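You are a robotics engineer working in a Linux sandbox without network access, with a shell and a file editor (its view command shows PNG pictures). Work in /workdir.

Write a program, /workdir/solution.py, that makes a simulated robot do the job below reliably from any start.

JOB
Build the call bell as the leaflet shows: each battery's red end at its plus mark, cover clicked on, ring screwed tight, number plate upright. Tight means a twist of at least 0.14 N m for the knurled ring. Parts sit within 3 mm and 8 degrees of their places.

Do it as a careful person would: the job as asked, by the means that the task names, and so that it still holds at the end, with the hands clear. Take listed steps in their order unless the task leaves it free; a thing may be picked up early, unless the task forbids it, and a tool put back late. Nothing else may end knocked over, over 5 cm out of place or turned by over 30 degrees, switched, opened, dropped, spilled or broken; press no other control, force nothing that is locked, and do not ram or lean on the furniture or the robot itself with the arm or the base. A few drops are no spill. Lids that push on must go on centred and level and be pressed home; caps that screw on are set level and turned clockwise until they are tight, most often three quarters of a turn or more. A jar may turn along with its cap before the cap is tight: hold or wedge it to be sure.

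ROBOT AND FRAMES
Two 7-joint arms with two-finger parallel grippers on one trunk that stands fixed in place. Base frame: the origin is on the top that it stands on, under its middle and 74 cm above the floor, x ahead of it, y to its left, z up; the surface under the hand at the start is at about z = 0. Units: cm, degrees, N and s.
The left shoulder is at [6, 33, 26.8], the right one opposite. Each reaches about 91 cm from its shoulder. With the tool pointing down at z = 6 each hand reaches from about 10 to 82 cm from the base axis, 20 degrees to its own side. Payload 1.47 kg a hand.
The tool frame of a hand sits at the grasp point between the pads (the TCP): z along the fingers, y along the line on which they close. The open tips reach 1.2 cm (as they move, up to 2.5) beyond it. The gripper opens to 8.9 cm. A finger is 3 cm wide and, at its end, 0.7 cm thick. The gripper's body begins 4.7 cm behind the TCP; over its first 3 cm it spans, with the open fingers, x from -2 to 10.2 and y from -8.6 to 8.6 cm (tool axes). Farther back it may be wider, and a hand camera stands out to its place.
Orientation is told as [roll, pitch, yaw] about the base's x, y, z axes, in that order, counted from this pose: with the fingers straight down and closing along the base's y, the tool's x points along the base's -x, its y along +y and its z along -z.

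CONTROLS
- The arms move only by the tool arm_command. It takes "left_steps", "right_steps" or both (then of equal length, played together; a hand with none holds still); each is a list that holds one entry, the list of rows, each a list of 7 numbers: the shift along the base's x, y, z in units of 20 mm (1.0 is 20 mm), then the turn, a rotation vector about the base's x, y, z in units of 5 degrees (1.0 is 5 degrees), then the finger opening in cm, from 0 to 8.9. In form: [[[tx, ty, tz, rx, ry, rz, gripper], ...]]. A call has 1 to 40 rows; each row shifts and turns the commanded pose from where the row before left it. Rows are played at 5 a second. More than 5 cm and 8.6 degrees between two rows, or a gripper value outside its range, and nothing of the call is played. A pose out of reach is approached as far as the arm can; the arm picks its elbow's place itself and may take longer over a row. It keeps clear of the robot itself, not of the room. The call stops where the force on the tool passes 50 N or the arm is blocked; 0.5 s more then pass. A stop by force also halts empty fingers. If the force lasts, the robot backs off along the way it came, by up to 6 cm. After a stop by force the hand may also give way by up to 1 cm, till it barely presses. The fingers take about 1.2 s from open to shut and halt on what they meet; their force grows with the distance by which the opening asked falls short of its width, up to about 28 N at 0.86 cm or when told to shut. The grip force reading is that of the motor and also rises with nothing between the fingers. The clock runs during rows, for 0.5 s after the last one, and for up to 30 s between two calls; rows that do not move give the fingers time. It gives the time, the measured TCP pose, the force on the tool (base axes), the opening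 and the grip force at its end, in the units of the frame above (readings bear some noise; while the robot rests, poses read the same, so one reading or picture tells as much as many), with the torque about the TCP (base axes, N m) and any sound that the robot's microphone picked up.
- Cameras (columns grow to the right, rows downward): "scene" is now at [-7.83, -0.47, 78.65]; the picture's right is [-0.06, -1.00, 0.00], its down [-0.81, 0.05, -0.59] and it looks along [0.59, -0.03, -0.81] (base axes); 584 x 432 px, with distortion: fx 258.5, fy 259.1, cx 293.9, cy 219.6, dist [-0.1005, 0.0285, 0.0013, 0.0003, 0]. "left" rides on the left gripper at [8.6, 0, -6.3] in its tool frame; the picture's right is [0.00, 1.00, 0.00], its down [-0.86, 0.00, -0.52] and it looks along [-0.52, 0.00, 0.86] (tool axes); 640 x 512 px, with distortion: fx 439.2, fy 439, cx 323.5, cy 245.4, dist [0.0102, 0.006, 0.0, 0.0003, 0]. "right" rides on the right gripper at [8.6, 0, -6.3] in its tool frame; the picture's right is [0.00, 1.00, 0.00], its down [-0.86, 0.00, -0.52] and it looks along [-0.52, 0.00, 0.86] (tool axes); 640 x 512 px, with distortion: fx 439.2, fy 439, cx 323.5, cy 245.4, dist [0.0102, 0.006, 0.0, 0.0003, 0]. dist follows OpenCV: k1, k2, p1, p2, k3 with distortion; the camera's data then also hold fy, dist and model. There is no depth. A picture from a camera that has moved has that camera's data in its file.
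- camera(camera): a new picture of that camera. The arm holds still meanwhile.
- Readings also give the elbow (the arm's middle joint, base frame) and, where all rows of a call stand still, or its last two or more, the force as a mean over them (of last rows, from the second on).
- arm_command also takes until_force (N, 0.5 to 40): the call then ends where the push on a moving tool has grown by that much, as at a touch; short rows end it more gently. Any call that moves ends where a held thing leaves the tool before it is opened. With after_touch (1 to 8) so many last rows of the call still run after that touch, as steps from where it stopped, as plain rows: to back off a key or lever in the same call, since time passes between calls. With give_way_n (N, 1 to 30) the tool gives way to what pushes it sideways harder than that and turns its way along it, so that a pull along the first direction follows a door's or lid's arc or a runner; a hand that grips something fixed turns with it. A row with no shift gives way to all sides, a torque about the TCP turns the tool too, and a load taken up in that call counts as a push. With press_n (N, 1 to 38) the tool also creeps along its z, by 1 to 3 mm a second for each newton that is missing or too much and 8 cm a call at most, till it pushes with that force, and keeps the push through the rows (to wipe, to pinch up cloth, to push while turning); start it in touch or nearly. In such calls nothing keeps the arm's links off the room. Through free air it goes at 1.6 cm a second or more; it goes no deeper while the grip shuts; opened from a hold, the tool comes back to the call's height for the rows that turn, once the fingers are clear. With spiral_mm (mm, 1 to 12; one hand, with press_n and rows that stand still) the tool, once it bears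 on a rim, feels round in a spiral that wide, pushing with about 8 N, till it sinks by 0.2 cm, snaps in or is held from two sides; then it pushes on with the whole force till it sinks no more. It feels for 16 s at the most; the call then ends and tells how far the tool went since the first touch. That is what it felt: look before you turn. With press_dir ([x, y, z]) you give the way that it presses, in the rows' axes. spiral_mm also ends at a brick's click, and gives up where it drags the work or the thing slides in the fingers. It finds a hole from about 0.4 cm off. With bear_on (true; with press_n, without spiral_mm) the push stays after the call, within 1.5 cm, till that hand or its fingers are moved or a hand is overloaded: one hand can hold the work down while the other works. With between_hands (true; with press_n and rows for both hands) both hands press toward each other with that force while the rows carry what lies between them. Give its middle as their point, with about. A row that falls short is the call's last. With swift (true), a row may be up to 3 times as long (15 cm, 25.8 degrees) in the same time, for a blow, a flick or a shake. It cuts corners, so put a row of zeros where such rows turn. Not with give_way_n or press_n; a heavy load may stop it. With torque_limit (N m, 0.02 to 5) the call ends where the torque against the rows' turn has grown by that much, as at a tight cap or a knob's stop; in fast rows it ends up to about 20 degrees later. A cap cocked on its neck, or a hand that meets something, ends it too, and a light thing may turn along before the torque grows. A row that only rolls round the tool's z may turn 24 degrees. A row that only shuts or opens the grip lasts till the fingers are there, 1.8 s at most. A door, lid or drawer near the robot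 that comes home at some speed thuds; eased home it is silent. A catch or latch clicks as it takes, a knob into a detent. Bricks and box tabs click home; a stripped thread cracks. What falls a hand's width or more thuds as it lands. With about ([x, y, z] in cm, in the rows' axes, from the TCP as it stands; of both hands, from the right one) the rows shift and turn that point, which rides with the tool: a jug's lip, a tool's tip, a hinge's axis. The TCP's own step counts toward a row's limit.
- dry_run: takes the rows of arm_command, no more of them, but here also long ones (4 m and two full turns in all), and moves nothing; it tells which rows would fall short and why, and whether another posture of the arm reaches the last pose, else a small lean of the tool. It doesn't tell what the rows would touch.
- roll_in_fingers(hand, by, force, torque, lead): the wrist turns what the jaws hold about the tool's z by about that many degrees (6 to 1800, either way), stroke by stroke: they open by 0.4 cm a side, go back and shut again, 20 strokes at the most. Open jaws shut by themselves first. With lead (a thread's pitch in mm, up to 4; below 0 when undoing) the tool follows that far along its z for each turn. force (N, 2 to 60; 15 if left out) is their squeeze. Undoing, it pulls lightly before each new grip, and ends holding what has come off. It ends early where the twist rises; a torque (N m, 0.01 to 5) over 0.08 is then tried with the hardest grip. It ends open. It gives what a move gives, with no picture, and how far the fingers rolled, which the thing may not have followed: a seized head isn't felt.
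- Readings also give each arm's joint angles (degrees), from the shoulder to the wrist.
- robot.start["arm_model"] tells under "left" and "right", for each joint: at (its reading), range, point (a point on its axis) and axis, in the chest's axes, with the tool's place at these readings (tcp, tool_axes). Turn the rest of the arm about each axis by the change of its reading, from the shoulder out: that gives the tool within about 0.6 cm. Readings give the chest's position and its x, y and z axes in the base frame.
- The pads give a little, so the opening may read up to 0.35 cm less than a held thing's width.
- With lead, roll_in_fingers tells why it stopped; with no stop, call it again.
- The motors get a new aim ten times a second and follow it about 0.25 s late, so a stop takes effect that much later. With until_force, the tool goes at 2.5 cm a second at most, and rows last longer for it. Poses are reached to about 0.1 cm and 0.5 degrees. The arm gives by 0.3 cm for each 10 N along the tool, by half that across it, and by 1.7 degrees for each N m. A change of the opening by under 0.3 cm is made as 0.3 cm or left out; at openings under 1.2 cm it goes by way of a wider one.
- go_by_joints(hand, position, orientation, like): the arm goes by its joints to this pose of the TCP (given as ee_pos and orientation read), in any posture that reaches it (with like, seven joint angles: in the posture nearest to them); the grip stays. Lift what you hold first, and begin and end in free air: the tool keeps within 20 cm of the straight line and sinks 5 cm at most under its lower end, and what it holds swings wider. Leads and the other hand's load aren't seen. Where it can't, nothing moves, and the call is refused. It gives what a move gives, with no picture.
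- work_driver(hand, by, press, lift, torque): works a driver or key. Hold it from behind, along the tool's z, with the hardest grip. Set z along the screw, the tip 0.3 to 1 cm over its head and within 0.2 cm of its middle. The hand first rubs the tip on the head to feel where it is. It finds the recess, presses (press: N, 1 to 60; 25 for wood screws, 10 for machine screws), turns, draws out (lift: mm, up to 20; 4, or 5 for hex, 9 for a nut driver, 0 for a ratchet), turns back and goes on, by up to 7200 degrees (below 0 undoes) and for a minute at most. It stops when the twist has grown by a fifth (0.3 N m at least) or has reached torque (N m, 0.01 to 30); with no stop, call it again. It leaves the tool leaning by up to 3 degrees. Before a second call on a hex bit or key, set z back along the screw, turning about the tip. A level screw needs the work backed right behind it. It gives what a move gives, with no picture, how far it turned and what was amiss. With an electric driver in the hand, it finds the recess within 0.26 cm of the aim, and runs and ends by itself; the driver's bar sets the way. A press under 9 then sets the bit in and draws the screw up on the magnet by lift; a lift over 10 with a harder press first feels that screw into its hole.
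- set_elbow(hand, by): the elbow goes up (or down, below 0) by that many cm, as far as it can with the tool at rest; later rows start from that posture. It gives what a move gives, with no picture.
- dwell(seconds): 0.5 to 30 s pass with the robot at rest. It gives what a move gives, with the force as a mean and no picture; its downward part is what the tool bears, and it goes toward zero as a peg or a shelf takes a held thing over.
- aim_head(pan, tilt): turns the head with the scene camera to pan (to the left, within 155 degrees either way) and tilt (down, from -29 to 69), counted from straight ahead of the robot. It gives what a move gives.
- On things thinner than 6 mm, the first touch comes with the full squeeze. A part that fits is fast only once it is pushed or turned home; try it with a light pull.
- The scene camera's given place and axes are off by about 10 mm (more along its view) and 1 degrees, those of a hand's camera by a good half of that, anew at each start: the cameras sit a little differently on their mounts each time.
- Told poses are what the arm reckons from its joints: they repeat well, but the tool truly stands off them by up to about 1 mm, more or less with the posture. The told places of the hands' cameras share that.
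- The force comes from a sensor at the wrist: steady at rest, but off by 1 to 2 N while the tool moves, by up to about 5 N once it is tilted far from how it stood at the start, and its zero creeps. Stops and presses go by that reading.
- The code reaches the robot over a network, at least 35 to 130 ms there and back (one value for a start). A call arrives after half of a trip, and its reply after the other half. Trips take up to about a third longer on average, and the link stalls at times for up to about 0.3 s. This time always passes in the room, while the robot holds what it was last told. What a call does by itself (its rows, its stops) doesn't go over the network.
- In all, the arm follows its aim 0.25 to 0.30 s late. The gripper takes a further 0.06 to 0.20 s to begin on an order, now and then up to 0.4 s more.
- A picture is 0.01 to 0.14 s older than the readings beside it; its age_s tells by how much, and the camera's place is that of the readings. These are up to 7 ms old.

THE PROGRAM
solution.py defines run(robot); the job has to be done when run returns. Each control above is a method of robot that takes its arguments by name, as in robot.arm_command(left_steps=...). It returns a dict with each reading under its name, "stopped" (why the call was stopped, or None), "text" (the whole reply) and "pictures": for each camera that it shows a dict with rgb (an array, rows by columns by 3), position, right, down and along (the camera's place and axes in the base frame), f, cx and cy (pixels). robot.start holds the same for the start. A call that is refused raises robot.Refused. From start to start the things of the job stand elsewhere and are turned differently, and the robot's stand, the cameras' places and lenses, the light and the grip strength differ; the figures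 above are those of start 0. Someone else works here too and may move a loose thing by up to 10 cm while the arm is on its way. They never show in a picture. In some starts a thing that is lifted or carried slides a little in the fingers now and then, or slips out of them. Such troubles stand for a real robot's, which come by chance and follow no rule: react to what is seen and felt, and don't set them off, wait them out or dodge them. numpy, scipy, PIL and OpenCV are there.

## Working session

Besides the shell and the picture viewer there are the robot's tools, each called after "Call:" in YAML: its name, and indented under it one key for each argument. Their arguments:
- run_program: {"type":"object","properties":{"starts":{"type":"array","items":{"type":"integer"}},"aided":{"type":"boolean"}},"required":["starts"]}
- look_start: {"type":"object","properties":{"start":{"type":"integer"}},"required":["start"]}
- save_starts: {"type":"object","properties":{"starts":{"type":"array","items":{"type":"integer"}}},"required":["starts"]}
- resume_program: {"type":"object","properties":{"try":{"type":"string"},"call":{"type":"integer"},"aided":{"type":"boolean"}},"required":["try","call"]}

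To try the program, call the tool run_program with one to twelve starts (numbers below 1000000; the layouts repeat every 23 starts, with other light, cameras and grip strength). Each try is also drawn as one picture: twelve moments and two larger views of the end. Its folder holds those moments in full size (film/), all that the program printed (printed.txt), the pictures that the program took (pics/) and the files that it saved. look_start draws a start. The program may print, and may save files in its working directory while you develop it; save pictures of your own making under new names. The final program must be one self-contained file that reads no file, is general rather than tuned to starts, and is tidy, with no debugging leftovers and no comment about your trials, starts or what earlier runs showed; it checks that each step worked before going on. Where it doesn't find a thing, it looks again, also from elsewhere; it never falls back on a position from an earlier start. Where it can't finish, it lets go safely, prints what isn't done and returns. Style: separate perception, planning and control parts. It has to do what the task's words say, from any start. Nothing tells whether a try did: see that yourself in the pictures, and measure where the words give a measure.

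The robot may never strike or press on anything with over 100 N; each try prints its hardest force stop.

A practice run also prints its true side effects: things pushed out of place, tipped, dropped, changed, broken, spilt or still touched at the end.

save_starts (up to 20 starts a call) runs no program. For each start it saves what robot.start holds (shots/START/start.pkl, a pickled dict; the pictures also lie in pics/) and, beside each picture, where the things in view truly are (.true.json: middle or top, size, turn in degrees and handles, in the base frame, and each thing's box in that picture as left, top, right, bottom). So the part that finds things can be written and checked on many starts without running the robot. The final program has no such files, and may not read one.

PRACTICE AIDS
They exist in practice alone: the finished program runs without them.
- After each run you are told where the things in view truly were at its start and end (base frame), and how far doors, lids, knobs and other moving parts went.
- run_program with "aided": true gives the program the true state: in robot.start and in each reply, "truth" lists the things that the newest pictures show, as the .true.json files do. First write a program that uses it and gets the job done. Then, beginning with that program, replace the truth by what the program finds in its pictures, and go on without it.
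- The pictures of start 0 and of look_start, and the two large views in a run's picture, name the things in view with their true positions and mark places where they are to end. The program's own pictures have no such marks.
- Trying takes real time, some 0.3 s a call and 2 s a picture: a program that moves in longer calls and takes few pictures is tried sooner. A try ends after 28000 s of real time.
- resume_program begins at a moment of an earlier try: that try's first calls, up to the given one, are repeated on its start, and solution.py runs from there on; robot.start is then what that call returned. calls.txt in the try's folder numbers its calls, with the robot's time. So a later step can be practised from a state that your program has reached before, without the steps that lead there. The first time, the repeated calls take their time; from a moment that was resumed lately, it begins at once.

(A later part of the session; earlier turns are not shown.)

```bash
cd /workdir && ls && wc -l src/*.py dev.py lg.py && cat build.sh dev.py lg.py
```

```text
ALL
__pycache__
an1.py
an2.py
an3.py
build.sh
bundle.py
cal.pkl
collect.py
colours.pkl
data.py
dev.py
e1.py
kin0.py
lab.py
lg.py
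mont.py
pics
runs
shots
solution.py
src
src_v1
start0
t.py
t2.py
tab.py
tp.py
v
xlib.py
  231 src/a_geometry.py
  272 src/b_models.py
  155 src/c1_views.py
  173 src/c2_search.py
  209 src/c3_scene.py
  320 src/d_planning.py
  165 src/e_control.py
  209 src/f_scout.py
  221 src/g_job.py
   45 dev.py
   13 lg.py
 2013 total
#!/bin/sh
cat src/*.py dev.py > solution.py && python -m py_compile solution.py && python -m pyflakes solution.py 2>/dev/null | head


# ---- development wrapper (not part of the final program) ----
import pickle as _pickle, time as _time
np.set_printoptions(precision=2, suppress=True, linewidth=200)
import builtins as _b
_log = None
def print(*a, **k):
    global _log
    if _log is None: _log = open('log.txt', 'w', buffering=1)
    _b.print(*a, file=_log)
    if str(a[0]).startswith(('Not done', 'The call bell')): _b.print(*a)
class _Proxy:
    def __init__(s, robot):
        s._r = robot; s.start = robot.start; s.Refused = robot.Refused; s.last = robot.start; s.n = 0; s.calls = 0; s.tag = ''; s.cpu = _time.process_time()
    def __getattr__(s, name):
        def call(**k):
            s.calls += 1
            cpu = _time.process_time() - s.cpu
            try:
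                o = getattr(s._r, name)(**k)
            except s.Refused as e:
                print('   #%d %s REFUSED %s' % (s.calls, name, str(e)[:200]), np.array(k.get('position', [0])), np.array(k.get('like', [0]))); raise
            if 'left_ee_pos' in o: s.last = o
            if name == 'camera':
                s.n += 1; c = k['camera']; p = dict(o['pictures'][c])
                cv2.imwrite('v%03d.png' % s.n, p.pop('rgb')[:, :, ::-1])
                _pickle.dump(dict(camera=c, picture=p, truth=o.get('truth'), tag=s.tag, last={a: b for a, b in s.last.items() if a not in ('pictures', 'truth', 'arm_model')}), open('v%03d.pkl' % s.n, 'wb'))
                print('   #%d picture %d %s cpu %.1f' % (s.calls, s.n, c, cpu))
            elif name in ('arm_command', 'go_by_joints'):
                h = k.get('hand') or ('left' if 'left_steps' in k else 'right')
                extra = [l[:230].replace('the force on the tool changed by as much as was asked; the commanded pose now lies on the row\'s line, as far along as the tool go','TOUCH') for l in o['text'].split('\n') if not l.startswith(('left_', 'right_', 'clock', 'chest', 'head'))]
                opts = {a: b for a, b in k.items() if a not in ('left_steps', 'right_steps', 'hand', 'position', 'orientation', 'like')}
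                print('   #%d t%.0f cpu%.1f %s %s' % (s.calls, o['clock'], cpu, name[:2], h[0]), o[h + '_ee_pos'], o[h + '_orientation'], 'F', o[h + '_ft_force'], 'Mz', o[h + '_moment'][2], 'w', o[h + '_grip_width'],
                      *(['q', np.round(o[h + '_joint angles']).astype(int).tolist(), 'dq', int(np.abs(np.array(o[h + '_joint angles']) - k['like']).max())] if 'like' in k else []), opts or '', extra or '')
            s.cpu = _time.process_time()
            return o
        return call
_run = run
def run(robot):
    _pickle.dump({a: b for a, b in robot.start.items() if a != 'pictures'}, open('start.pkl', 'wb'))
    try:
        _run(_Proxy(robot))
    except Exception:
        import traceback; print(traceback.format_exc()); raise
import sys,re,glob
# lg.py run [mode] [from] [to]: mode s = only the program's prints, a = all
r=glob.glob('runs/'+sys.argv[1])[0]; mode=sys.argv[2] if len(sys.argv)>2 else 's'
a,b=(int(sys.argv[3]),int(sys.argv[4])) if len(sys.argv)>4 else (0,1e9); n=0; pic=0
for l in open(r+'/log.txt'):
    m=re.match(r'\s+#(\d+)',l)
    if m: n=int(m.group(1))
    p=re.search(r'picture (\d+)',l)
    if p: pic=int(p.group(1))
    if not a<=n<=b: continue
    l=re.sub(r'\[ +','[',re.sub(r' +',' ',l.rstrip())).replace(' ]',']')
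    if not m: print('%d/p%d'%(n,pic),l[:330])
    elif mode=='a' or 'REFUSED' in l or re.search(r"\[['\"]",l) and 'TOUCH' not in l: print(l[:420])
```

```bash
cd /workdir && cat src/a_geometry.py src/b_models.py
```

```text
"""Builds the call bell: batteries, cover, radio module, button, ring and number plate.

Lengths are in cm, angles in degrees, forces in N. A pose is a 4 x 4 matrix.
The parts of the program: geometry and models, perception, planning, control, and the job itself.
"""
import copy
from collections import namedtuple
from functools import lru_cache

import cv2
import numpy as np
from scipy.ndimage import distance_transform_edt
from scipy.optimize import least_squares
from scipy.sparse.csgraph import dijkstra
from scipy.spatial import cKDTree
from scipy.spatial.transform import Rotation


class Trouble(Exception):
    """A step did not work out."""


class NoWay(Trouble):
    """The arm cannot get there; nothing has moved."""


# ======================================================================================
# Geometry
# ======================================================================================

UP = np.array([0.0, 0.0, 1.0])


def pose(position=(0, 0, 0), axes=None):
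    result = np.eye(4)
    result[:3, 3] = position
    if axes is not None:
        result[:3, :3] = axes
    return result


def shift(x=0.0, y=0.0, z=0.0):
    return pose((x, y, z))


def turn(x=0.0, y=0.0, z=0.0):
    """The turn by a rotation vector."""
    return pose(axes=cv2.Rodrigues(np.radians([x, y, z]))[0])


def nudge(vector):
    """The pose for three shifts and a rotation vector."""
    result = turn(*vector[3:6])
    result[:3, 3] = vector[:3]
    return result


def inverse(frame):
    return pose(-frame[:3, :3].T @ frame[:3, 3], frame[:3, :3].T)


def apply(frames, points):
    """Points, given in a frame (or in each of many), in that frame's parent."""
    points = np.asarray(points, float)
    if frames.ndim == 2:
        return points @ frames[:3, :3].T + frames[:3, 3]
    return points @ frames[:, :3, :3].swapaxes(1, 2) + frames[:, None, :3, 3]


def unit(vectors):
    return vectors / np.maximum(np.linalg.norm(vectors, axis=-1, keepdims=True), 1e-9)


def angle_between(a, b):
    return np.degrees(np.arccos(np.clip((unit(a) * unit(b)).sum(-1), -1, 1)))


def difference(goal, start):
    """The shift and the rotation vector, in the parent's axes, that lead from start to goal."""
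    spin = Rotation.from_matrix(goal[:3, :3] @ start[:3, :3].T).as_rotvec(degrees=True)
    return goal[:3, 3] - start[:3, 3], spin


def turned_about(point, spin, frame):
    """The frame turned about a point by a rotation vector."""
    return pose(point) @ turn(*spin) @ pose(-np.asarray(point)) @ frame


def yaw_of(frame):
    return np.degrees(np.arctan2(frame[1, 0], frame[0, 0]))


def standing(x, y, z=0.0, yaw=0.0):
    return shift(x, y, z) @ turn(z=yaw)


def grid(*ranges):
    """All combinations of the values in the ranges, one to a row."""
    return np.stack(np.meshgrid(*ranges, indexing="ij"), -1).reshape(-1, len(ranges))


def circle(count):
    angles = np.arange(count) * 2 * np.pi / count
    return np.c_[np.cos(angles), np.sin(angles), np.zeros(count)]


def along_line(a, b, spacing):
    """Points spread between a and b, and the line's direction for each."""
    count = max(1, int(round(np.linalg.norm(b - a) / spacing)))
    share = (np.arange(count)[:, None] + 0.5) / count
    return a + share * (b - a), np.tile(unit(b - a), (count, 1))


def slab_span(origin, steps, half):
    """Where the rays origin + t * step enter and leave the box of these half sizes."""
    steps = np.where(np.abs(steps) < 1e-9, 1e-9, steps)
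    first, second = (-half - origin) / steps, (half - origin) / steps
    return np.minimum(first, second).max(1), np.maximum(first, second).min(1)


class Solid:
    """A simple body; its frame places it in the thing that it is part of."""

    def __init__(self, frame):
        self.frame, self.back = frame, inverse(frame)

    def moved(self, frame):
        result = copy.copy(self)
        Solid.__init__(result, frame @ self.frame)
        return result


class Box(Solid):
    """A box between given bounds in x, y and z."""

    def __init__(self, xs, ys, zs):
        bounds = np.array([xs, ys, zs], float)
        super().__init__(pose(bounds.mean(1)))
        self.half = np.abs(bounds[:, 1] - bounds[:, 0]) / 2

    def corners(self, swell=0.0):
        return apply(self.frame, grid(*[(-h, h) for h in self.half + swell]))

    def skin(self, spacing):
        """Points that cover the surface."""
        points = grid(*[np.linspace(-h, h, int(np.ceil(2 * h / spacing)) + 1) for h in self.half])
        return apply(self.frame, points[(np.abs(points) > self.half - 1e-6).any(1)])

    def distance(self, points):
        gap = np.abs(apply(self.back, points)) - self.half
        return np.linalg.norm(np.maximum(gap, 0), axis=-1) + np.minimum(gap.max(-1), 0)

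    def hides(self, eye, points, swell):
        """Which points the box, grown by swell, hides from the eye."""
        origin = apply(self.back, eye)
        enter, leave = slab_span(origin, apply(self.back, points) - origin, self.half + swell)
        return (enter < leave) & (enter < 1) & (leave > 0)

    def edges(self, eye, spacing):
        """The edges that face the eye, as pairs of points and directions."""
        origin = apply(self.back, eye)
        lines = []
        for axis in range(3):
            i, j = (axis + 1) % 3, (axis + 2) % 3
            for a, b in grid((-1, 1), (-1, 1)):
                if a * origin[i] > self.half[i] or b * origin[j] > self.half[j]:
                    ends = np.zeros((2, 3))
                    ends[:, [axis, i, j]] = [(-1, a, b), (1, a, b)]
                    lines.append(along_line(*apply(self.frame, ends * self.half), spacing))
        return lines


class Drum(Solid):
    """A cylinder along z, hollow if it has a bore."""

    def __init__(self, radius, zs, centre=(0, 0), bore=0.0):
        super().__init__(shift(*centre, np.mean(zs)))
        self.radius, self.bore, self.half = radius, bore, abs(zs[1] - zs[0]) / 2

    def corners(self):
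        rim = self.radius * circle(32)
        return apply(self.frame, np.r_[rim - self.half * UP, rim + self.half * UP])

    def skin(self, spacing):
        rim = self.radius * circle(max(6, int(2 * np.pi * self.radius / spacing)))
        heights = np.linspace(-self.half, self.half, int(np.ceil(2 * self.half / spacing)) + 1)
        return apply(self.frame, np.concatenate([rim + height * UP for height in heights]))

    def distance(self, points):
        local = apply(self.back, points)
        side = np.hypot(local[..., 0], local[..., 1]) - self.radius
        end = np.abs(local[..., 2]) - self.half
        return np.hypot(np.maximum(side, 0), np.maximum(end, 0)) + np.minimum(np.maximum(side, end), 0)

    def hides(self, eye, points, swell):
        origin = apply(self.back, eye)
        steps = apply(self.back, points) - origin
        enter, leave = slab_span(origin[2:], steps[:, 2:], self.half + swell)
        enter, leave = np.maximum(enter, 0), np.minimum(leave, 1)
        nearest = -(steps[:, :2] @ origin[:2]) / np.maximum((steps[:, :2] ** 2).sum(1), 1e-9)
        inner, first, last = (np.linalg.norm(origin[:2] + t[:, None] * steps[:, :2], axis=1)
                              for t in (np.clip(nearest, enter, leave), enter, leave))
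        return (enter < leave) & (inner < self.radius + swell) & (np.maximum(first, last) > self.bore - swell)

    def edges(self, eye, spacing):
        origin = apply(self.back, eye)
        lines = []
        for side in (-1, 1):
            open_end = side * origin[2] > self.half
            for radius in (self.radius, self.bore) if open_end and self.bore else (self.radius,):
                out = circle(max(8, int(2 * np.pi * radius / spacing)))
                out = out[open_end | (out @ origin > radius)]
                lines.append((radius * out + side * self.half * UP, np.cross(UP, out)))
        reach = np.hypot(*origin[:2])
        if reach > self.radius:
            for angle in np.arctan2(origin[1], origin[0]) + np.arccos(self.radius / reach) * np.array([-1, 1]):
                middle = self.radius * np.array([np.cos(angle), np.sin(angle), 0])
                lines.append(along_line(middle - self.half * UP, middle + self.half * UP, spacing))
        return [(apply(self.frame, points), directions @ self.frame[:3, :3].T) for points, directions in lines]


class Mark:
    """A flat, level outline that shows on a thing."""

    def __init__(self, xs, ys, z):
        self.points = np.array([(xs[0], ys[0], z), (xs[1], ys[0], z), (xs[1], ys[1], z), (xs[0], ys[1], z)], float)

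    def edges(self, eye, spacing):
        return [along_line(a, b, spacing) for a, b in zip(self.points, np.roll(self.points, 1, 0))]


# ======================================================================================
# Models: the things of the kit, the gripper and the arms
# ======================================================================================

class Shape:
    """What a kind of thing is made of, in its own frame.

    solids show their edges, marks are outlines on them, studs only stand in the way;
    paint gives points that look like each colour from above and from the sides;
    a soft shape shows only its silhouette; mistakes are the turns by which a first guess may be off;
    a round shape has an axis, 0 for x or 2 for z.
    """

    def __init__(self, solids, paint, marks=(), studs=(), soft=False, mistakes=(0,), axis=None):
        self.solids, self.marks, self.studs = list(solids), list(marks), list(studs)
        self.paint = {colour: np.array(points, float) for colour, points in paint.items()}
        self.soft, self.mistakes, self.axis = soft, mistakes, axis
        self.corners = np.concatenate([solid.corners() for solid in self.solids])
        self.middle = (self.corners.min(0) + self.corners.max(0)) / 2
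        self.top = self.corners[:, 2].max()
        self.reach = np.linalg.norm(self.corners - self.middle, axis=1).max()
        self.skin = np.concatenate([solid.skin(1.2) for solid in self.solids])


def around(centre, half):
    return centre - half, centre + half


def rings(*circles):
    return np.concatenate([radius * circle(12) + height * UP for radius, height in circles])


def spread_over(half_x, half_y, heights, count=5):
    return grid(np.linspace(-half_x, half_x, count), np.linspace(-half_y, half_y, count), heights)


HOLDER, COLLAR, SLOT = (3.7, -1.2), (-3.7, -1.2), (0.0, 3.9)
FLOOR = 1.4
BAYS = (HOLDER[0] - 1.35, HOLDER[0] + 1.35)


def posts(bays, y, zs):
    """The eight posts that keep two batteries from rolling."""
    return [Box(around(bay + dx, 0.15), around(y + dy, 0.3), zs) for bay, dx, dy in grid(bays, (-0.9, 0.9), (-1.8, 1.8))]


def foot_shape(fitted=()):
    """The foot with the parts that have been fitted to it, given as pairs of a shape and its seat."""
    base = Box(around(0, 7.46), around(0, 4.97), (0.22, 1.3))
    holder = Box(around(HOLDER[0], 2.46), around(HOLDER[1], 2.86), (FLOOR, 1.66))
    slot = Box(around(SLOT[0], 3.25), around(SLOT[1], 0.6), (FLOOR, 2.35))
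    mouth = Mark(around(SLOT[0], 2.96), around(SLOT[1], 0.3), 2.35)
    solids, studs = [base, holder, slot, Drum(2.36, (FLOOR, 1.96), COLLAR, 2.02)], posts(BAYS, HOLDER[1], (1.7, 2.4))
    studs += [Box(around(bay, 0.45), around(HOLDER[1] + end, 0.1), (1.7, 2.7)) for bay, end in grid(BAYS, (-2.62, 2.62))]
    top = spread_over(6.7, 4.2, [1.3], 7)
    top = top[(holder.distance(top) > 1.0) & (np.linalg.norm(top[:, :2] - COLLAR, axis=1) > 3.0 * bool(fitted))]
    paint = {"dark": top} if fitted else {"dark": top, "white": spread_over(1.9, 0.8, [1.7], 4) + (*HOLDER, 0)}
    for shape, seat in fitted:
        (solids if "grey" in shape.paint else studs).extend(solid.moved(seat) for solid in shape.solids)
        if "grey" in shape.paint:
            paint["grey"] = apply(seat, shape.paint["grey"])
    return Shape(solids, paint, [mouth], studs, mistakes=(0, 60, 120, 180, 240, 300) if fitted else (0,))


def battery_shape():
    """A battery that lies along x, with its red end ahead."""
    axle = shift(z=0.7) @ turn(y=90)
    paint = {"dark": apply(axle, rings((0.35, -2), (0.35, -1), (0.35, 0.1))), "red": apply(axle, rings((0.35, 1.4), (0.35, 2)))}
    return Shape([Drum(0.68, zs).moved(axle) for zs in ((-2.44, 0.83), (0.83, 2.44))], paint, axis=0)


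def leaflet_shape():
    slope, length = np.degrees(np.arctan2(9.65, 26.5)), np.hypot(9.65, 26.5)
    sheets = [Box((-21, 21), (-0.05, 0.05), (-length, 0)).moved(shift(z=26.5) @ turn(x=side * slope)) for side in (-1, 1)]
    face = grid(np.linspace(-19.5, 19.5, 9), [0], np.linspace(-12.5, 12.5, 6))
    return Shape(sheets, {"print": np.concatenate([apply(sheet.frame, face) for sheet in sheets])})


SHAPES = {
    "foot": foot_shape(),
    "battery": battery_shape(),
    "cover": Shape([Box(around(0, 2.78), around(0, 3.18), (0, 2.15))], {"grey": spread_over(2.4, 2.8, [2.15])},
                   mistakes=(0, 30, 60, 90, 120, 150)),
    "module": Shape([Drum(1.95, (0.08, 1.6)), Drum(0.29, (1.6, 2.0))], {"green": rings((1.65, 0.35), (1.65, 1.3), (1, 1))}, axis=2),
    "button": Shape([Drum(1.96, (0.03, 0.18)), Drum(1.56, (0.18, 1.44))], {"red": rings((1.7, 0.1), (1.3, 1.2), (1, 0.5))},
                    soft=True, axis=2),
    "ring": Shape([Drum(2.8, (0.03, 2.18), bore=1.65)], {"brass": rings((2.5, 0.4), (2.5, 1.9), (2.05, 2.15))}, axis=2),
    "plate": Shape([Box(around(0, 2.88), around(0, 0.24), (0, 5.98))], {"cream": spread_over(2.5, 0, [1.6, 3.5, 5.5, 5.9])}),
    "battery board": Shape([Box(around(0, 6.96), around(0, 9.47), (0, 0.96))], {"wood": spread_over(6.2, 8.7, [1], 7)},
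                           studs=posts((-2.5, 2.5), -5, (1, 1.7)), mistakes=(0, 45, 90, 135)),
    "parts board": Shape([Box(around(0, 8.46), around(0, 9.46), (0, 0.96)), Box(around(0, 3.23), around(7.5, 0.58), (1, 1.97))],
                         {"wood": spread_over(7.7, 8.7, [1], 7)}, mistakes=range(0, 360, 45)),
    "leaflet": leaflet_shape(),
}
PARTS = ("battery", "cover", "module", "button", "ring", "plate")
STAND = shift(0, 7.5, 1.0)


class Thing:
    """A thing on the table, as far as the robot knows it."""

    def __init__(self, kind, frame=None):
        self.kind, self.shape, self.frame = kind, SHAPES[kind], frame
        self.score = 0.0

    def at(self, frame):
        """The same thing in another pose."""
        result = copy.copy(self)
        result.frame = frame
        return result

    @property
    def middle(self):
        return apply(self.frame, self.shape.middle)

    def distance(self, points):
        local = apply(inverse(self.frame), points)
        return np.min([solid.distance(local) for solid in self.shape.solids + self.shape.studs], axis=0)

    def may_hide(self, eye, points):
        rays, to_middle = unit(points - eye), self.middle - eye
        return (np.linalg.norm(np.cross(rays, to_middle), axis=1) < self.shape.reach + 1).any()

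    def hides(self, eye, points, swell):
        back = inverse(self.frame)
        eye, points = apply(back, eye), apply(back, points)
        return np.any([solid.hides(eye, points, swell) for solid in self.shape.solids + self.shape.studs], axis=0)


class World:
    """All that has been found on the table; up to the height unseen, there may be more."""

    def __init__(self):
        self.things = []
        self.cloth = None
        self.unseen = 28.0

    def all(self, *kinds):
        return [thing for thing in self.things if thing.kind in kinds]

    def first(self, kind):
        return next(iter(self.all(kind)), None)

    def besides(self, *things):
        return [thing for thing in self.things if thing not in things]


MAST = [Drum(4.8, (0, 4.8)), Drum(4.2, (4.8, 8)), Box((-14, 7.1), (-2.6, 2.6), (8, 10.8)), Box((-10, 2.2), (-2.2, 2.2), (10.8, 70))]
WIDE_OPEN = 8.9
PAD_HALF = 1.55
CAMERA_MOUNT = shift(8.6, 0, -6.3) @ turn(y=-31.1) @ turn(z=90)


def tip_depth(opening):
    """How far the fingertips reach beyond the TCP; they swing on links."""
    return np.sqrt(5.5 ** 2 - ((opening - 1.9) / 2) ** 2) - 3.0


def finger_boxes(opening):
    tip, inner = tip_depth(opening), opening / 2
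    boxes = []
    for side in (-1, 1):
        boxes.append(Box(around(0, PAD_HALF), side * np.array([inner, inner + 0.7]), (tip - 4.2, tip)))
        boxes.append(Box((-0.95, 0.95), side * np.array([inner + 0.7, inner + 1.25]), (tip - 4.2, tip - 1.0)))
    return boxes


def link_boxes(opening):
    tip, inner = tip_depth(opening), opening / 2
    return [Box((-1.9, 1.9), side * np.array([inner + 0.3, inner + 3.0]), (-4.7, tip - 3.4)) for side in (-1, 1)]


def body_boxes(opening):
    knuckle = 5.5 + 0.35 * opening
    return link_boxes(opening) + [Box((-3.4, 3.4), (-5.2, 5.2), (-15, -4.7)), Box((-1.9, 1.9), (-knuckle, knuckle), (-9, -4.5)),
                                  Box((3.4, 11.1), (-1.9, 1.9), (-9.6, -5.5)), Box((-5.8, -3.4), (-2.5, 2.5), (-11, -7))]


@lru_cache
def fingertip_points(opening):
    """Points close together on the ends of the fingers, in the tool frame."""
    points = np.concatenate([box.skin(0.27) for box in finger_boxes(opening)[::2]])
    return points[points[:, 2] > tip_depth(opening) - 1.4]


@lru_cache
def gripper_points(opening):
    """Points on the fingers and points on the rest of the gripper, in the tool frame."""
    fingers = np.concatenate([box.skin(0.8) for box in finger_boxes(opening)])
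    return fingers[fingers[:, 2] > tip_depth(opening) - 3], np.concatenate([box.skin(3.5) for box in body_boxes(opening)])


class Chain:
    """The kinematics of one arm."""

    def __init__(self, start, hand):
        model = start["arm_model"][hand]
        chest = pose(start["chest position"], np.transpose(start["chest axes"]))
        self.zero, self.limits = np.array(model["at"], float), np.array(model["range"], float)
        self.points = apply(chest, model["point"])
        self.axes = unit(np.array(model["axis"], float) @ chest[:3, :3].T)
        self.tool = chest @ pose(model["tcp"], Rotation.from_matrix(np.transpose(model["tool_axes"])).as_matrix())
        self.shoulder = self.points[0]
        self.column = [Drum(radius, zs, self.shoulder[:2]) for radius, zs in ((6.4, (0, 1.3)), (5.0, (1.3, 14)), (6.5, (14, 33)))]

    def forward(self, joints):
        """For each row of joint angles: the tool's pose, the joints' places and their axes."""
        angles = np.radians(np.atleast_2d(joints) - self.zero)
        frames = np.tile(np.eye(4), (len(angles), 1, 1))
        points, axes = [], []
        for point, axis, angle in zip(self.points, self.axes, angles.T):
            points.append(frames[:, :3, :3] @ point + frames[:, :3, 3])
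            axes.append(frames[:, :3, :3] @ axis)
            cross = np.cross(np.eye(3), axis)
            step = np.tile(np.eye(4), (len(angles), 1, 1))
            step[:, :3, :3] += np.sin(angle)[:, None, None] * cross + (1 - np.cos(angle))[:, None, None] * (cross @ cross)
            step[:, :3, 3] = point - step[:, :3, :3] @ point
            frames = frames @ step
        return frames @ self.tool, np.stack(points, 1), np.stack(axes, 1)

    def solve(self, tools, seeds):
        """Joint angles near the seeds for each tool pose, and whether they reach it."""
        joints = np.array(np.broadcast_to(seeds, (len(tools), 7)), float)
        ease = np.array([1, 1, 0.3, 1, 0.6, 1, 1])
        for _ in range(24):
            now, points, axes = self.forward(joints)
            spin = Rotation.from_matrix(tools[:, :3, :3] @ now[:, :3, :3].swapaxes(1, 2)).as_rotvec()
            error = np.c_[tools[:, :3, 3] - now[:, :3, 3], 20 * spin]
            rates = np.concatenate([np.cross(axes, now[:, None, :3, 3] - points), 20 * axes], 2) * ease[:, None]
            gram = rates.swapaxes(1, 2) @ rates + 1.0 * np.eye(6)
            step = np.degrees((rates @ np.linalg.solve(gram, error[..., None]))[..., 0]) * ease
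            joints += step * np.minimum(1, 20 / np.maximum(np.abs(step).max(1, keepdims=True), 1e-9))
            joints[:, 6] = (joints[:, 6] + 180) % 360 - 180
            joints[:, :6] = np.clip(joints[:, :6], self.limits[:6, 0] + 5, self.limits[:6, 1] - 5)
        elbow_free = (joints[:, 3] > 38) & (joints[:, 3] < 173)
        return joints, (np.linalg.norm(error, axis=1) < 0.1) & (np.abs(joints[:, 6]) < self.limits[6, 1] - 8) & elbow_free

    def postures(self, tools):
        """Joint angles with the elbow up for each tool pose; close to the shoulder the wrist is turned over."""
        out = tools[:, :3, 3] - 12 * tools[:, :3, 2] - self.shoulder
        bearing = np.degrees(np.arctan2(out[:, 1], out[:, 0])) * np.sign(self.axes[0, 2])
        joints, reached = np.zeros((len(tools), 7)), np.zeros(len(tools), bool)
        for seed, limit in (((20, 0, 100, 0, 60), np.inf), ((-5, 0, 155, 150, -25), 32), ((-5, 0, 155, -150, -25), 32)):
            todo = ~reached & (np.hypot(out[:, 0], out[:, 1]) < limit)
            if todo.any():
                seeds = np.c_[bearing[todo], np.tile([*seed, 0], (todo.sum(), 1))]
                now, _, axes = self.forward(seeds)
                wanted, has = tools[todo, :3, 0], now[:, :3, 0]
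                seeds[:, 6] = np.degrees(np.arctan2((np.cross(has, wanted) * axes[:, 6]).sum(1), (has * wanted).sum(1)))
                joints[todo], reached[todo] = self.solve(tools[todo], seeds)
        return joints, reached

    def spheres(self, joints):
        """Centres and radii of balls that cover the arm from the upper arm to the flange."""
        tools, points, axes = self.forward(joints)
        elbow, wrist, flange = points[:, 3], points[:, 5], points[:, 6]
        bend = wrist + axes[:, 4] * ((elbow - wrist) * axes[:, 4]).sum(1, keepdims=True)
        centres = [(points[:, 0] + points[:, 2]) / 2, points[:, 2], elbow]
        centres += [bend + share * (wrist - bend) for share in (0, 0.2, 0.4, 0.6, 0.8, 1)]
        centres += [flange - depth * tools[:, :3, 2] for depth in (9.7, 5, 0.5)]
        return np.stack(centres, 1), np.array([8, 8, 9, 7, 6.5, 6.5, 6.5, 7, 7.5, 7, 6, 5.5])

    def bodies(self, joints):
        """Convex heaps of points that cover the arm, with its column and its gripper."""
        centres, radii = self.spheres(joints)
        ball = unit(grid((-1, 0, 1), (-1, 0, 1), (-1, 0, 1)))
        balls = [centre + radius * ball for centre, radius in zip([self.shoulder, *centres[0]], [8, *radii])]
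        hand = apply(self.forward(joints)[0][0], np.concatenate(gripper_points(WIDE_OPEN)))
        column = np.concatenate([solid.corners() for solid in self.column])
        return [column, hand] + [np.r_[a, b] for a, b in zip(balls, balls[1:])]
```

```bash
cd /workdir && cat src/d_planning.py
```

```text
# ======================================================================================
# Planning: grips and seats
# ======================================================================================

DOWN = turn(x=180)
PICK_LIFT = 6.0
LEANS = {0: 0, 12: 0.7, -12: 1.2, 24: 1.6, -24: 2.6, 35: 2.8, 46: 4.0}
CORNER_LEANS = {25: 0, 34: 0.8, 17: 1, 44: 2, -25: 1.5, -17: 2, 0: 4}


def holds(headings, leans, slides=(0.0,), skews=(0,), extra=0.0):
    """Ways to take hold: the hand's heading, lean, slide along the part and skew, and how awkward that is."""
    return [(heading, lean, slide, skew, cost + 2 * abs(slide) + abs(skew) / 5 + extra)
            for heading in headings for lean, cost in leans.items() for slide in slides for skew in skews]


class Handling:
    """How a kind of part is held and put in.

    tips is the height of the fingertips above its bottom, entry the height above its seat at which it may
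    first touch, push the most force with which the fingers put it in.
    """

    def __init__(self, tips, entry, push, ways):
        self.tips, self.entry, self.push, self.ways = tips, entry, push, ways


ALL_ROUND = range(0, 360, 15)
HANDLING = {
    "battery": Handling(0.14, 1.0, 18, holds((0, 180), CORNER_LEANS, (0, -0.5, 0.5, -1.1, 1.1, -1.7, 1.7))
                        + holds((90, 270), {**LEANS, 55: 5.0}, extra=2.0) + holds((90, 270), {0: 0}, (-1, 1), extra=2.0)
                        + holds((0, 180), {34: 1, 44: 2, -25: 2}, (0, -1.1, 1.1), (-22, 22))),
    "cover": Handling(0.6, 1.7, 18, holds((0, 90, 180, 270), LEANS, (0, -1, 1))),
    "module": Handling(0.8, 0.6, 12, holds(ALL_ROUND, LEANS)),
    "button": Handling(0.45, 0.4, 0, holds(ALL_ROUND, LEANS)),
    "ring": Handling(0.75, 2.6, 9, holds(ALL_ROUND, LEANS)),
    "plate": Handling(3.6, 1.0, 16, holds((0, 180), LEANS)),
}


def hand_pose(position, heading, pitch=0.0):
    """Fingers down with the camera towards heading; pitch leans the fingers to the camera's side."""
    return standing(*position, heading) @ turn(y=-pitch) @ DOWN


def rest_pose(arm):
    """Where a hand waits: high up and out to its own side."""
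    side = np.sign(arm.chain.shoulder[1])
    return hand_pose((19, 60 * side, 42), 90 * side)


def fingertip_pose(pitch, opening, past):
    """The tool pose whose lowest fingertip corners are at height zero, so far past the z axis."""
    side = 1 if pitch >= 0 else -1
    return hand_pose((-side * past, 0, 0), 0, pitch) @ shift(side * PAD_HALF, 0, -tip_depth(opening))


class Grip:
    """A way to hold a part: grasp is the tool's pose in the part's frame, hold the part's in the tool's afterwards.

    They differ by the skew, which the fingers take out as they close. The fingers come down wide and let go loose.
    """

    def __init__(self, part, heading=0, pitch=0, slide=0.0, skew=0, cost=0.0):
        tips = HANDLING[part.kind].tips
        gripped = np.concatenate([solid.corners() for solid in part.shape.solids if solid.corners()[:, 2].max() > tips])
        self.width = round(2 * np.abs(gripped @ turn(z=heading)[:3, 1]).max() + 0.06, 1)
        self.wide = self.width + (0.9 if part.kind == "battery" else 1.4) + abs(skew) / 20
        self.loose = max(self.width + 0.55, 1.9)
        past = min(PAD_HALF * np.cos(np.radians(pitch)), 0.22 / np.tan(np.radians(max(abs(pitch), 1))))
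        spot, hand = turn(z=heading) @ shift(slide, 0, tips), fingertip_pose(pitch, self.width, past)
        self.grasp, self.hold, self.cost = spot @ turn(z=skew) @ hand, inverse(spot @ hand), cost


def alike(part, frame):
    """All the poses in which a part looks as it does in the given one."""
    yaws = range(0, 360, 15) if part.shape.axis == 2 else (0, 180) if part.kind == "cover" else (0,)
    return [frame @ turn(z=yaw) for yaw in yaws]


def seats(plus_ways):
    """Where the parts belong on the foot; the ring's seat is the start of its thread."""
    return {"battery": [standing(bay, HOLDER[1], 1.7, 90 * way) for bay, way in zip(BAYS, plus_ways)],
            "cover": [shift(*HOLDER, FLOOR)], "module": [shift(*COLLAR, FLOOR)], "button": [shift(*COLLAR, 3.0)],
            "ring": [shift(*COLLAR, 1.9)], "plate": [shift(*SLOT, FLOOR)]}


def misfit(part, frame):
    """How far a part is from a pose: sideways, in height, and in degrees."""
    offset = part.middle - part.at(frame).middle
    axis = part.shape.axis
    if axis is not None:
        angle = angle_between(part.frame[:3, axis], frame[:3, axis])
    else:
        angle = min(np.linalg.norm(difference(part.frame, each)[1]) for each in alike(part, frame))
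    return np.linalg.norm(offset[:2]), offset[2], angle


# ======================================================================================
# Planning: postures and ways
# ======================================================================================

Pick = namedtuple("Pick", "cost arm grip joints")


def by_cost(picks):
    return sorted((pick for pick in picks if pick.cost < np.inf), key=lambda pick: pick.cost)


def effort(joints, start):
    """About how many seconds the way from start to each posture takes, with a charge on odd postures."""
    return np.abs(joints - start).max(-1) / 55 + np.abs(joints[..., 2]) / 40 + np.abs(joints[..., 4]) / 70


class Planner:
    """Finds postures and ways that keep clear of all that is known."""

    def __init__(self, world, arms):
        self.world, self.arms = world, arms

    def gaps(self, points, skip=()):
        """The distance from each point to the table or the nearest thing on it."""
        gaps = points[..., 2].copy()
        for thing in self.world.besides(*skip):
            margin = 1.0 if thing.kind == "leaflet" else 0.0
            near = np.linalg.norm(points - thing.middle, axis=-1) - thing.shape.reach - margin < np.minimum(gaps, 12)
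            gaps[near] = np.minimum(gaps[near], thing.distance(points[near]) - margin)
        if self.world.cloth is not None:
            low = gaps > points[..., 2] - 20
            gaps[low] = np.minimum(gaps[low], self.world.cloth.query(points[low], distance_upper_bound=12)[0])
        return gaps

    def robot_gaps(self, arm, points):
        """The distance from each point to the mast, the arms' columns and the other arm at its rest."""
        solids = MAST + [solid for each in self.arms for solid in each.chain.column]
        gaps = np.min([solid.distance(points) for solid in solids], axis=0)
        for other in self.arms:
            if other is not arm:
                centres, radii = other.chain.spheres(other.rest)
                hand = apply(other.chain.forward(other.rest)[0][0], [(0, 0, -9), (8, 0, -8), (0, 0, -1)])
                for centre, radius in zip(np.r_[centres[0], hand], np.r_[radii, 9, 4, 7]):
                    gaps = np.minimum(gaps, np.linalg.norm(points - centre, axis=-1) - radius)
        return gaps

    def room(self, arm, joints, points, skip):
        """The room left in each posture around the arm and these points, which ride with its tool."""
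        hand = apply(arm.chain.forward(joints)[0], points)
        centres, radii = arm.chain.spheres(joints)
        upper_arm = np.linalg.norm(hand[:, ::4, None] - centres[:, None, :2], axis=-1) - radii[:2]
        own = np.min([self.robot_gaps(arm, hand).min(1) - 1.0, upper_arm.min((1, 2)),
                      (self.robot_gaps(arm, centres[:, 3:]) - radii[3:]).min(1) + 1.0], axis=0)
        around_hand = np.minimum(self.gaps(hand, skip), hand[..., 2] - self.world.unseen).min(1)
        return np.min([around_hand, (self.gaps(centres, skip) - radii).min(1), 6 * own], axis=0)

    def travel_room(self, arm, joints):
        """The room left in each posture around the arm as it is, with its load."""
        points = list(gripper_points(round(arm.opening, 1)))
        if arm.load is not None:
            points.append(apply(arm.hold, arm.load.shape.skin[::2]))
        return self.room(arm, joints, np.concatenate(points), [arm.load])

    def detours(self, arm, ends):
        """Postures by which a way may lead: drawn back from either end, and high ones with either end's wrist."""
        postures = []
        for joints in ends:
            tool = arm.chain.forward(joints)[0][0]
            ways = (UP, -tool[:3, 2], unit(UP + unit((45, 0, 0) - tool[:3, 3] * (1, 1, 0))))
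            tools = [pose(length * way) @ tool for way in ways for length in (4, 9, 17, 27)]
            found, reached = arm.chain.solve(np.array(tools), joints)
            postures += list(found[reached & (np.abs(found[:, 6] - joints[6]) < 90)])
            for first, second, fourth in grid((ends[0][0], ends[1][0], 0), (-25, 5), (85, 120)):
                postures.append([first, second, joints[2] / 2, fourth, *joints[4:]])
        return postures

    def route(self, arm, goal):
        """Postures that lead to the goal by the shortest clear way, or None."""
        ends = np.array([arm.joints, goal])
        end_places, end_rooms = arm.chain.forward(ends)[0][:, :3, 3], self.travel_room(arm, ends)

        def clear(postures):
            away = np.linalg.norm(arm.chain.forward(postures)[0][:, None, :3, 3] - end_places, axis=2)
            return self.travel_room(arm, postures) >= np.minimum(3.5, (end_rooms - 0.3 + 0.2 * away).min(1))

        @lru_cache(None)
        def open_leg(a, b):
            path = np.linspace(stops[a], stops[b], int(np.abs(stops[b] - stops[a]).max() / 3) + 3)
            return clear(path[::4]).all() and clear(path).all()

        stops = ends
        if open_leg(0, 1):
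            return self.in_short_legs(arm, ends)
        detours = np.array(self.detours(arm, ends))
        stops = np.r_[ends, detours[clear(detours)]]
        lengths = np.linalg.norm((stops[:, None] - stops) * (1, 1, 1, 1, 0.6, 0.6, 0.3), axis=2) + 20
        for _ in range(150):
            before, path = dijkstra(lengths, indices=0, return_predecessors=True)[1], [1]
            if before[1] < 0:
                break
            while path[0]:
                path.insert(0, int(before[path[0]]))
            blocked = next((leg for leg in zip(path, path[1:]) if not open_leg(*leg)), None)
            if blocked is None:
                return self.in_short_legs(arm, stops[path])
            lengths[blocked] = lengths[blocked[::-1]] = np.inf
        return None

    def in_short_legs(self, arm, stops):
        """The stops after the first, with more between them wherever the tool would swing wide."""
        result = []
        for a, b in zip(stops, stops[1:]):
            places = arm.chain.forward(np.linspace(a, b, 9))[0][:, :3, 3]
            swing = np.linalg.norm(places - np.linspace(places[0], places[-1], 9), axis=1).max()
            sink = places[[0, -1], 2].min() - places[:, 2].min()
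            result += self.in_short_legs(arm, [a, (a + b) / 2, b]) if swing > 15 or sink > 3.5 else [b]
        return result

    def viewpoints(self, arm, target, distance, earlier=(), tilts=(0, 16, 31, 44)):
        """Postures from which the hand camera sees the target, best first; earlier sights are not repeated."""
        aim = unit(np.array([0, -0.08 if arm.load is None else -0.3, 1.0]))
        tools = []
        for heading, tilt in grid(np.arange(0, 360, 15), tilts):
            tool = hand_pose((0, 0, 0), heading, 31 - tilt)
            camera = tool @ CAMERA_MOUNT
            tools.append(pose(target - distance * camera[:3, :3] @ aim - camera[:3, 3]) @ tool)
        joints, reached = arm.chain.postures(np.array(tools))
        joints, cameras = joints[reached], np.array(tools)[reached] @ CAMERA_MOUNT
        if not len(joints):
            return []
        cost = effort(joints, arm.joints)
        sights = target - cameras[:, :3, 3]
        for eye in earlier:
            cost += 0.2 * np.maximum(0, 42 - angle_between(sights, target - eye))
        rays = cameras[:, None, :3, 3] + np.linspace(0, 1 - 5 / distance, 14)[:, None] * sights[:, None]
        cost += 20 * (self.gaps(rays, [arm.load]).min(1) < 1.0)
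        clear = self.travel_room(arm, joints) > 2.5
        return list(joints[clear][np.argsort(cost[clear])])

    def approaches(self, arm, tools, lift, openings, skip):
        """For each tool pose, the posture that stands off it by lift, and its cost; infinite where there is no room."""
        tools = np.array(tools)
        low, reached = arm.chain.postures(tools)
        high, also = arm.chain.solve(pose(lift) @ tools, low)
        usable = reached & also & (np.abs(high - low).max(1) < 60)
        costs = np.full(len(tools), np.inf)
        if usable.any():
            tools, low = tools[usable], low[usable]
            fingers, body = gripper_points(max(openings))
            fingers = np.concatenate([fingers] + [fingertip_points(opening) for opening in openings])
            fingers = apply(tools, fingers)
            near = np.minimum(self.gaps(fingers, skip).min(1), self.robot_gaps(arm, fingers[:, ::7]).min(1) - 0.6)
            far = np.minimum(self.room(arm, low, body, skip), self.room(arm, high[usable], body, skip))
            cost = 0.25 * effort(high[usable], arm.joints) + 4 * np.abs(tools[:, 2, 1]) + 1.5 * (np.abs(low[:, 4]) > 90)
            cost += np.maximum(0, 65 - low[:, 3]) / 15 + np.maximum(0, np.abs(low[:, 6]) - 150) / 15
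            cost += 5 * np.maximum(0, 0.4 - near) + 0.6 * np.maximum(0, 3 - far)
            costs[usable] = np.where((near > 0.03) & (far > 0.5), cost, np.inf)
        return high, costs

    def placing(self, arm, part, grip, hold, goals):
        """The cheapest of the goals for a part that is held so: its cost, the goal and the posture above it."""
        lift = (HANDLING[part.kind].entry + 2.5) * UP
        postures, costs = self.approaches(arm, np.array(goals) @ inverse(hold), lift, (grip.width, grip.loose), [part])
        best = int(np.argmin(costs))
        return costs[best], goals[best], postures[best]

    def pickings(self, arm, part):
        """The ways in which the arm can take a part, best first."""
        ways, picks = [Grip(part, *way) for way in HANDLING[part.kind].ways], []
        for openings in {(grip.width, grip.wide) for grip in ways}:
            group = [grip for grip in ways if (grip.width, grip.wide) == openings]
            tools = [part.frame @ grip.grasp for grip in group]
            postures, costs = self.approaches(arm, tools, PICK_LIFT * part.frame[:3, 2], openings, [part])
            picks += [Pick(cost + grip.cost, arm, grip, joints) for cost, grip, joints in zip(costs, group, postures)]
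        return by_cost(picks)

    def transfers(self, arms, part, goals, asides):
        """The picks after which a part can go to one of the goals, or at least aside, best first.

        The first of the arms is preferred.
        """
        plans = []
        for pick in by_cost(pick._replace(cost=pick.cost + 2.0 * (arm is not arms[0]))
                            for arm in arms for pick in self.pickings(arm, part))[:50]:
            if len(plans) > 3 and pick.cost + 0.5 > plans[3].cost:
                break
            cost = self.placing(pick.arm, part, pick.grip, pick.grip.hold, goals)[0]
            if cost > 6 and asides:
                cost = min(cost, 6 + self.placing(pick.arm, part, pick.grip, pick.grip.hold, asides)[0])
            plans = by_cost(plans + [pick._replace(cost=pick.cost + cost)])
        return plans

    def free_places(self, part, foot):
        """Poses in which a part can lie on the bare table near the foot, with room around it."""
        spots = foot.middle * (1, 1, 0) + grid(np.arange(-27, 28, 3), np.arange(-27, 28, 3), [0])
        spots = spots[(spots[:, 0] > 12) & (spots[:, 0] < 70) & (np.abs(spots[:, 1]) < 32)]
        gaps = np.min([thing.distance(spots + UP) for thing in self.world.besides(part)], axis=0)
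        if self.world.cloth is not None:
            gaps = np.minimum(gaps, self.world.cloth.query(spots)[0])
        gaps = np.minimum(gaps, self.robot_gaps(None, spots + 10 * UP) - 6)
        ranks = np.linalg.norm(spots - foot.middle, axis=1) + 4 * np.maximum(0, 8 - gaps)
        spots = spots[gaps > part.shape.reach + 1][np.argsort(ranks[gaps > part.shape.reach + 1])[:6]]
        return [standing(*spot, yaw_of(foot.frame) + yaw) for spot in spots for yaw in range(0, 360, 45)]

    def presses(self, arm, point, skip):
        """Tool poses that put the shut fingertips on a point, each with the posture above it, best first."""
        options = [(heading, pitch) for heading in range(0, 360, 15) for pitch in (0, 15, 30)]
        tools = [standing(*point, heading) @ fingertip_pose(pitch, 0.0, 0.0 if pitch else PAD_HALF) for heading, pitch in options]
        postures, costs = self.approaches(arm, shift(z=0.3) @ np.array(tools), 3 * UP, (0.0,), skip)
        costs += np.array(options)[:, 1] / 5
        return [(tools[k], postures[k]) for k in np.argsort(costs) if costs[k] < np.inf]

    def stroke(self, arm, ring, grip, opening):
        """The longest clockwise turn that the arm can give the ring: its angle, first tool pose and the posture above."""
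        tools = [ring.frame @ turn(z=-heading) @ inverse(grip.hold) for heading in range(0, 360, 15)]
        postures, costs = self.approaches(arm, tools, 4 * UP, (grip.width, opening), [ring])
        smooth = (np.abs(np.roll(postures, -1, 0) - postures).max(1) < 40) & (costs < np.inf) & (np.roll(costs, -1) < np.inf)
        lengths = [int(np.argmin(np.r_[np.roll(smooth, -k)[:14], False])) for k in range(24)]
        first = max(range(24), key=lambda k: lengths[k] - 0.1 * min(np.roll(costs, -k)[:lengths[k] + 1].max(), 9))
        return 15 * lengths[first], tools[first], postures[first]
```

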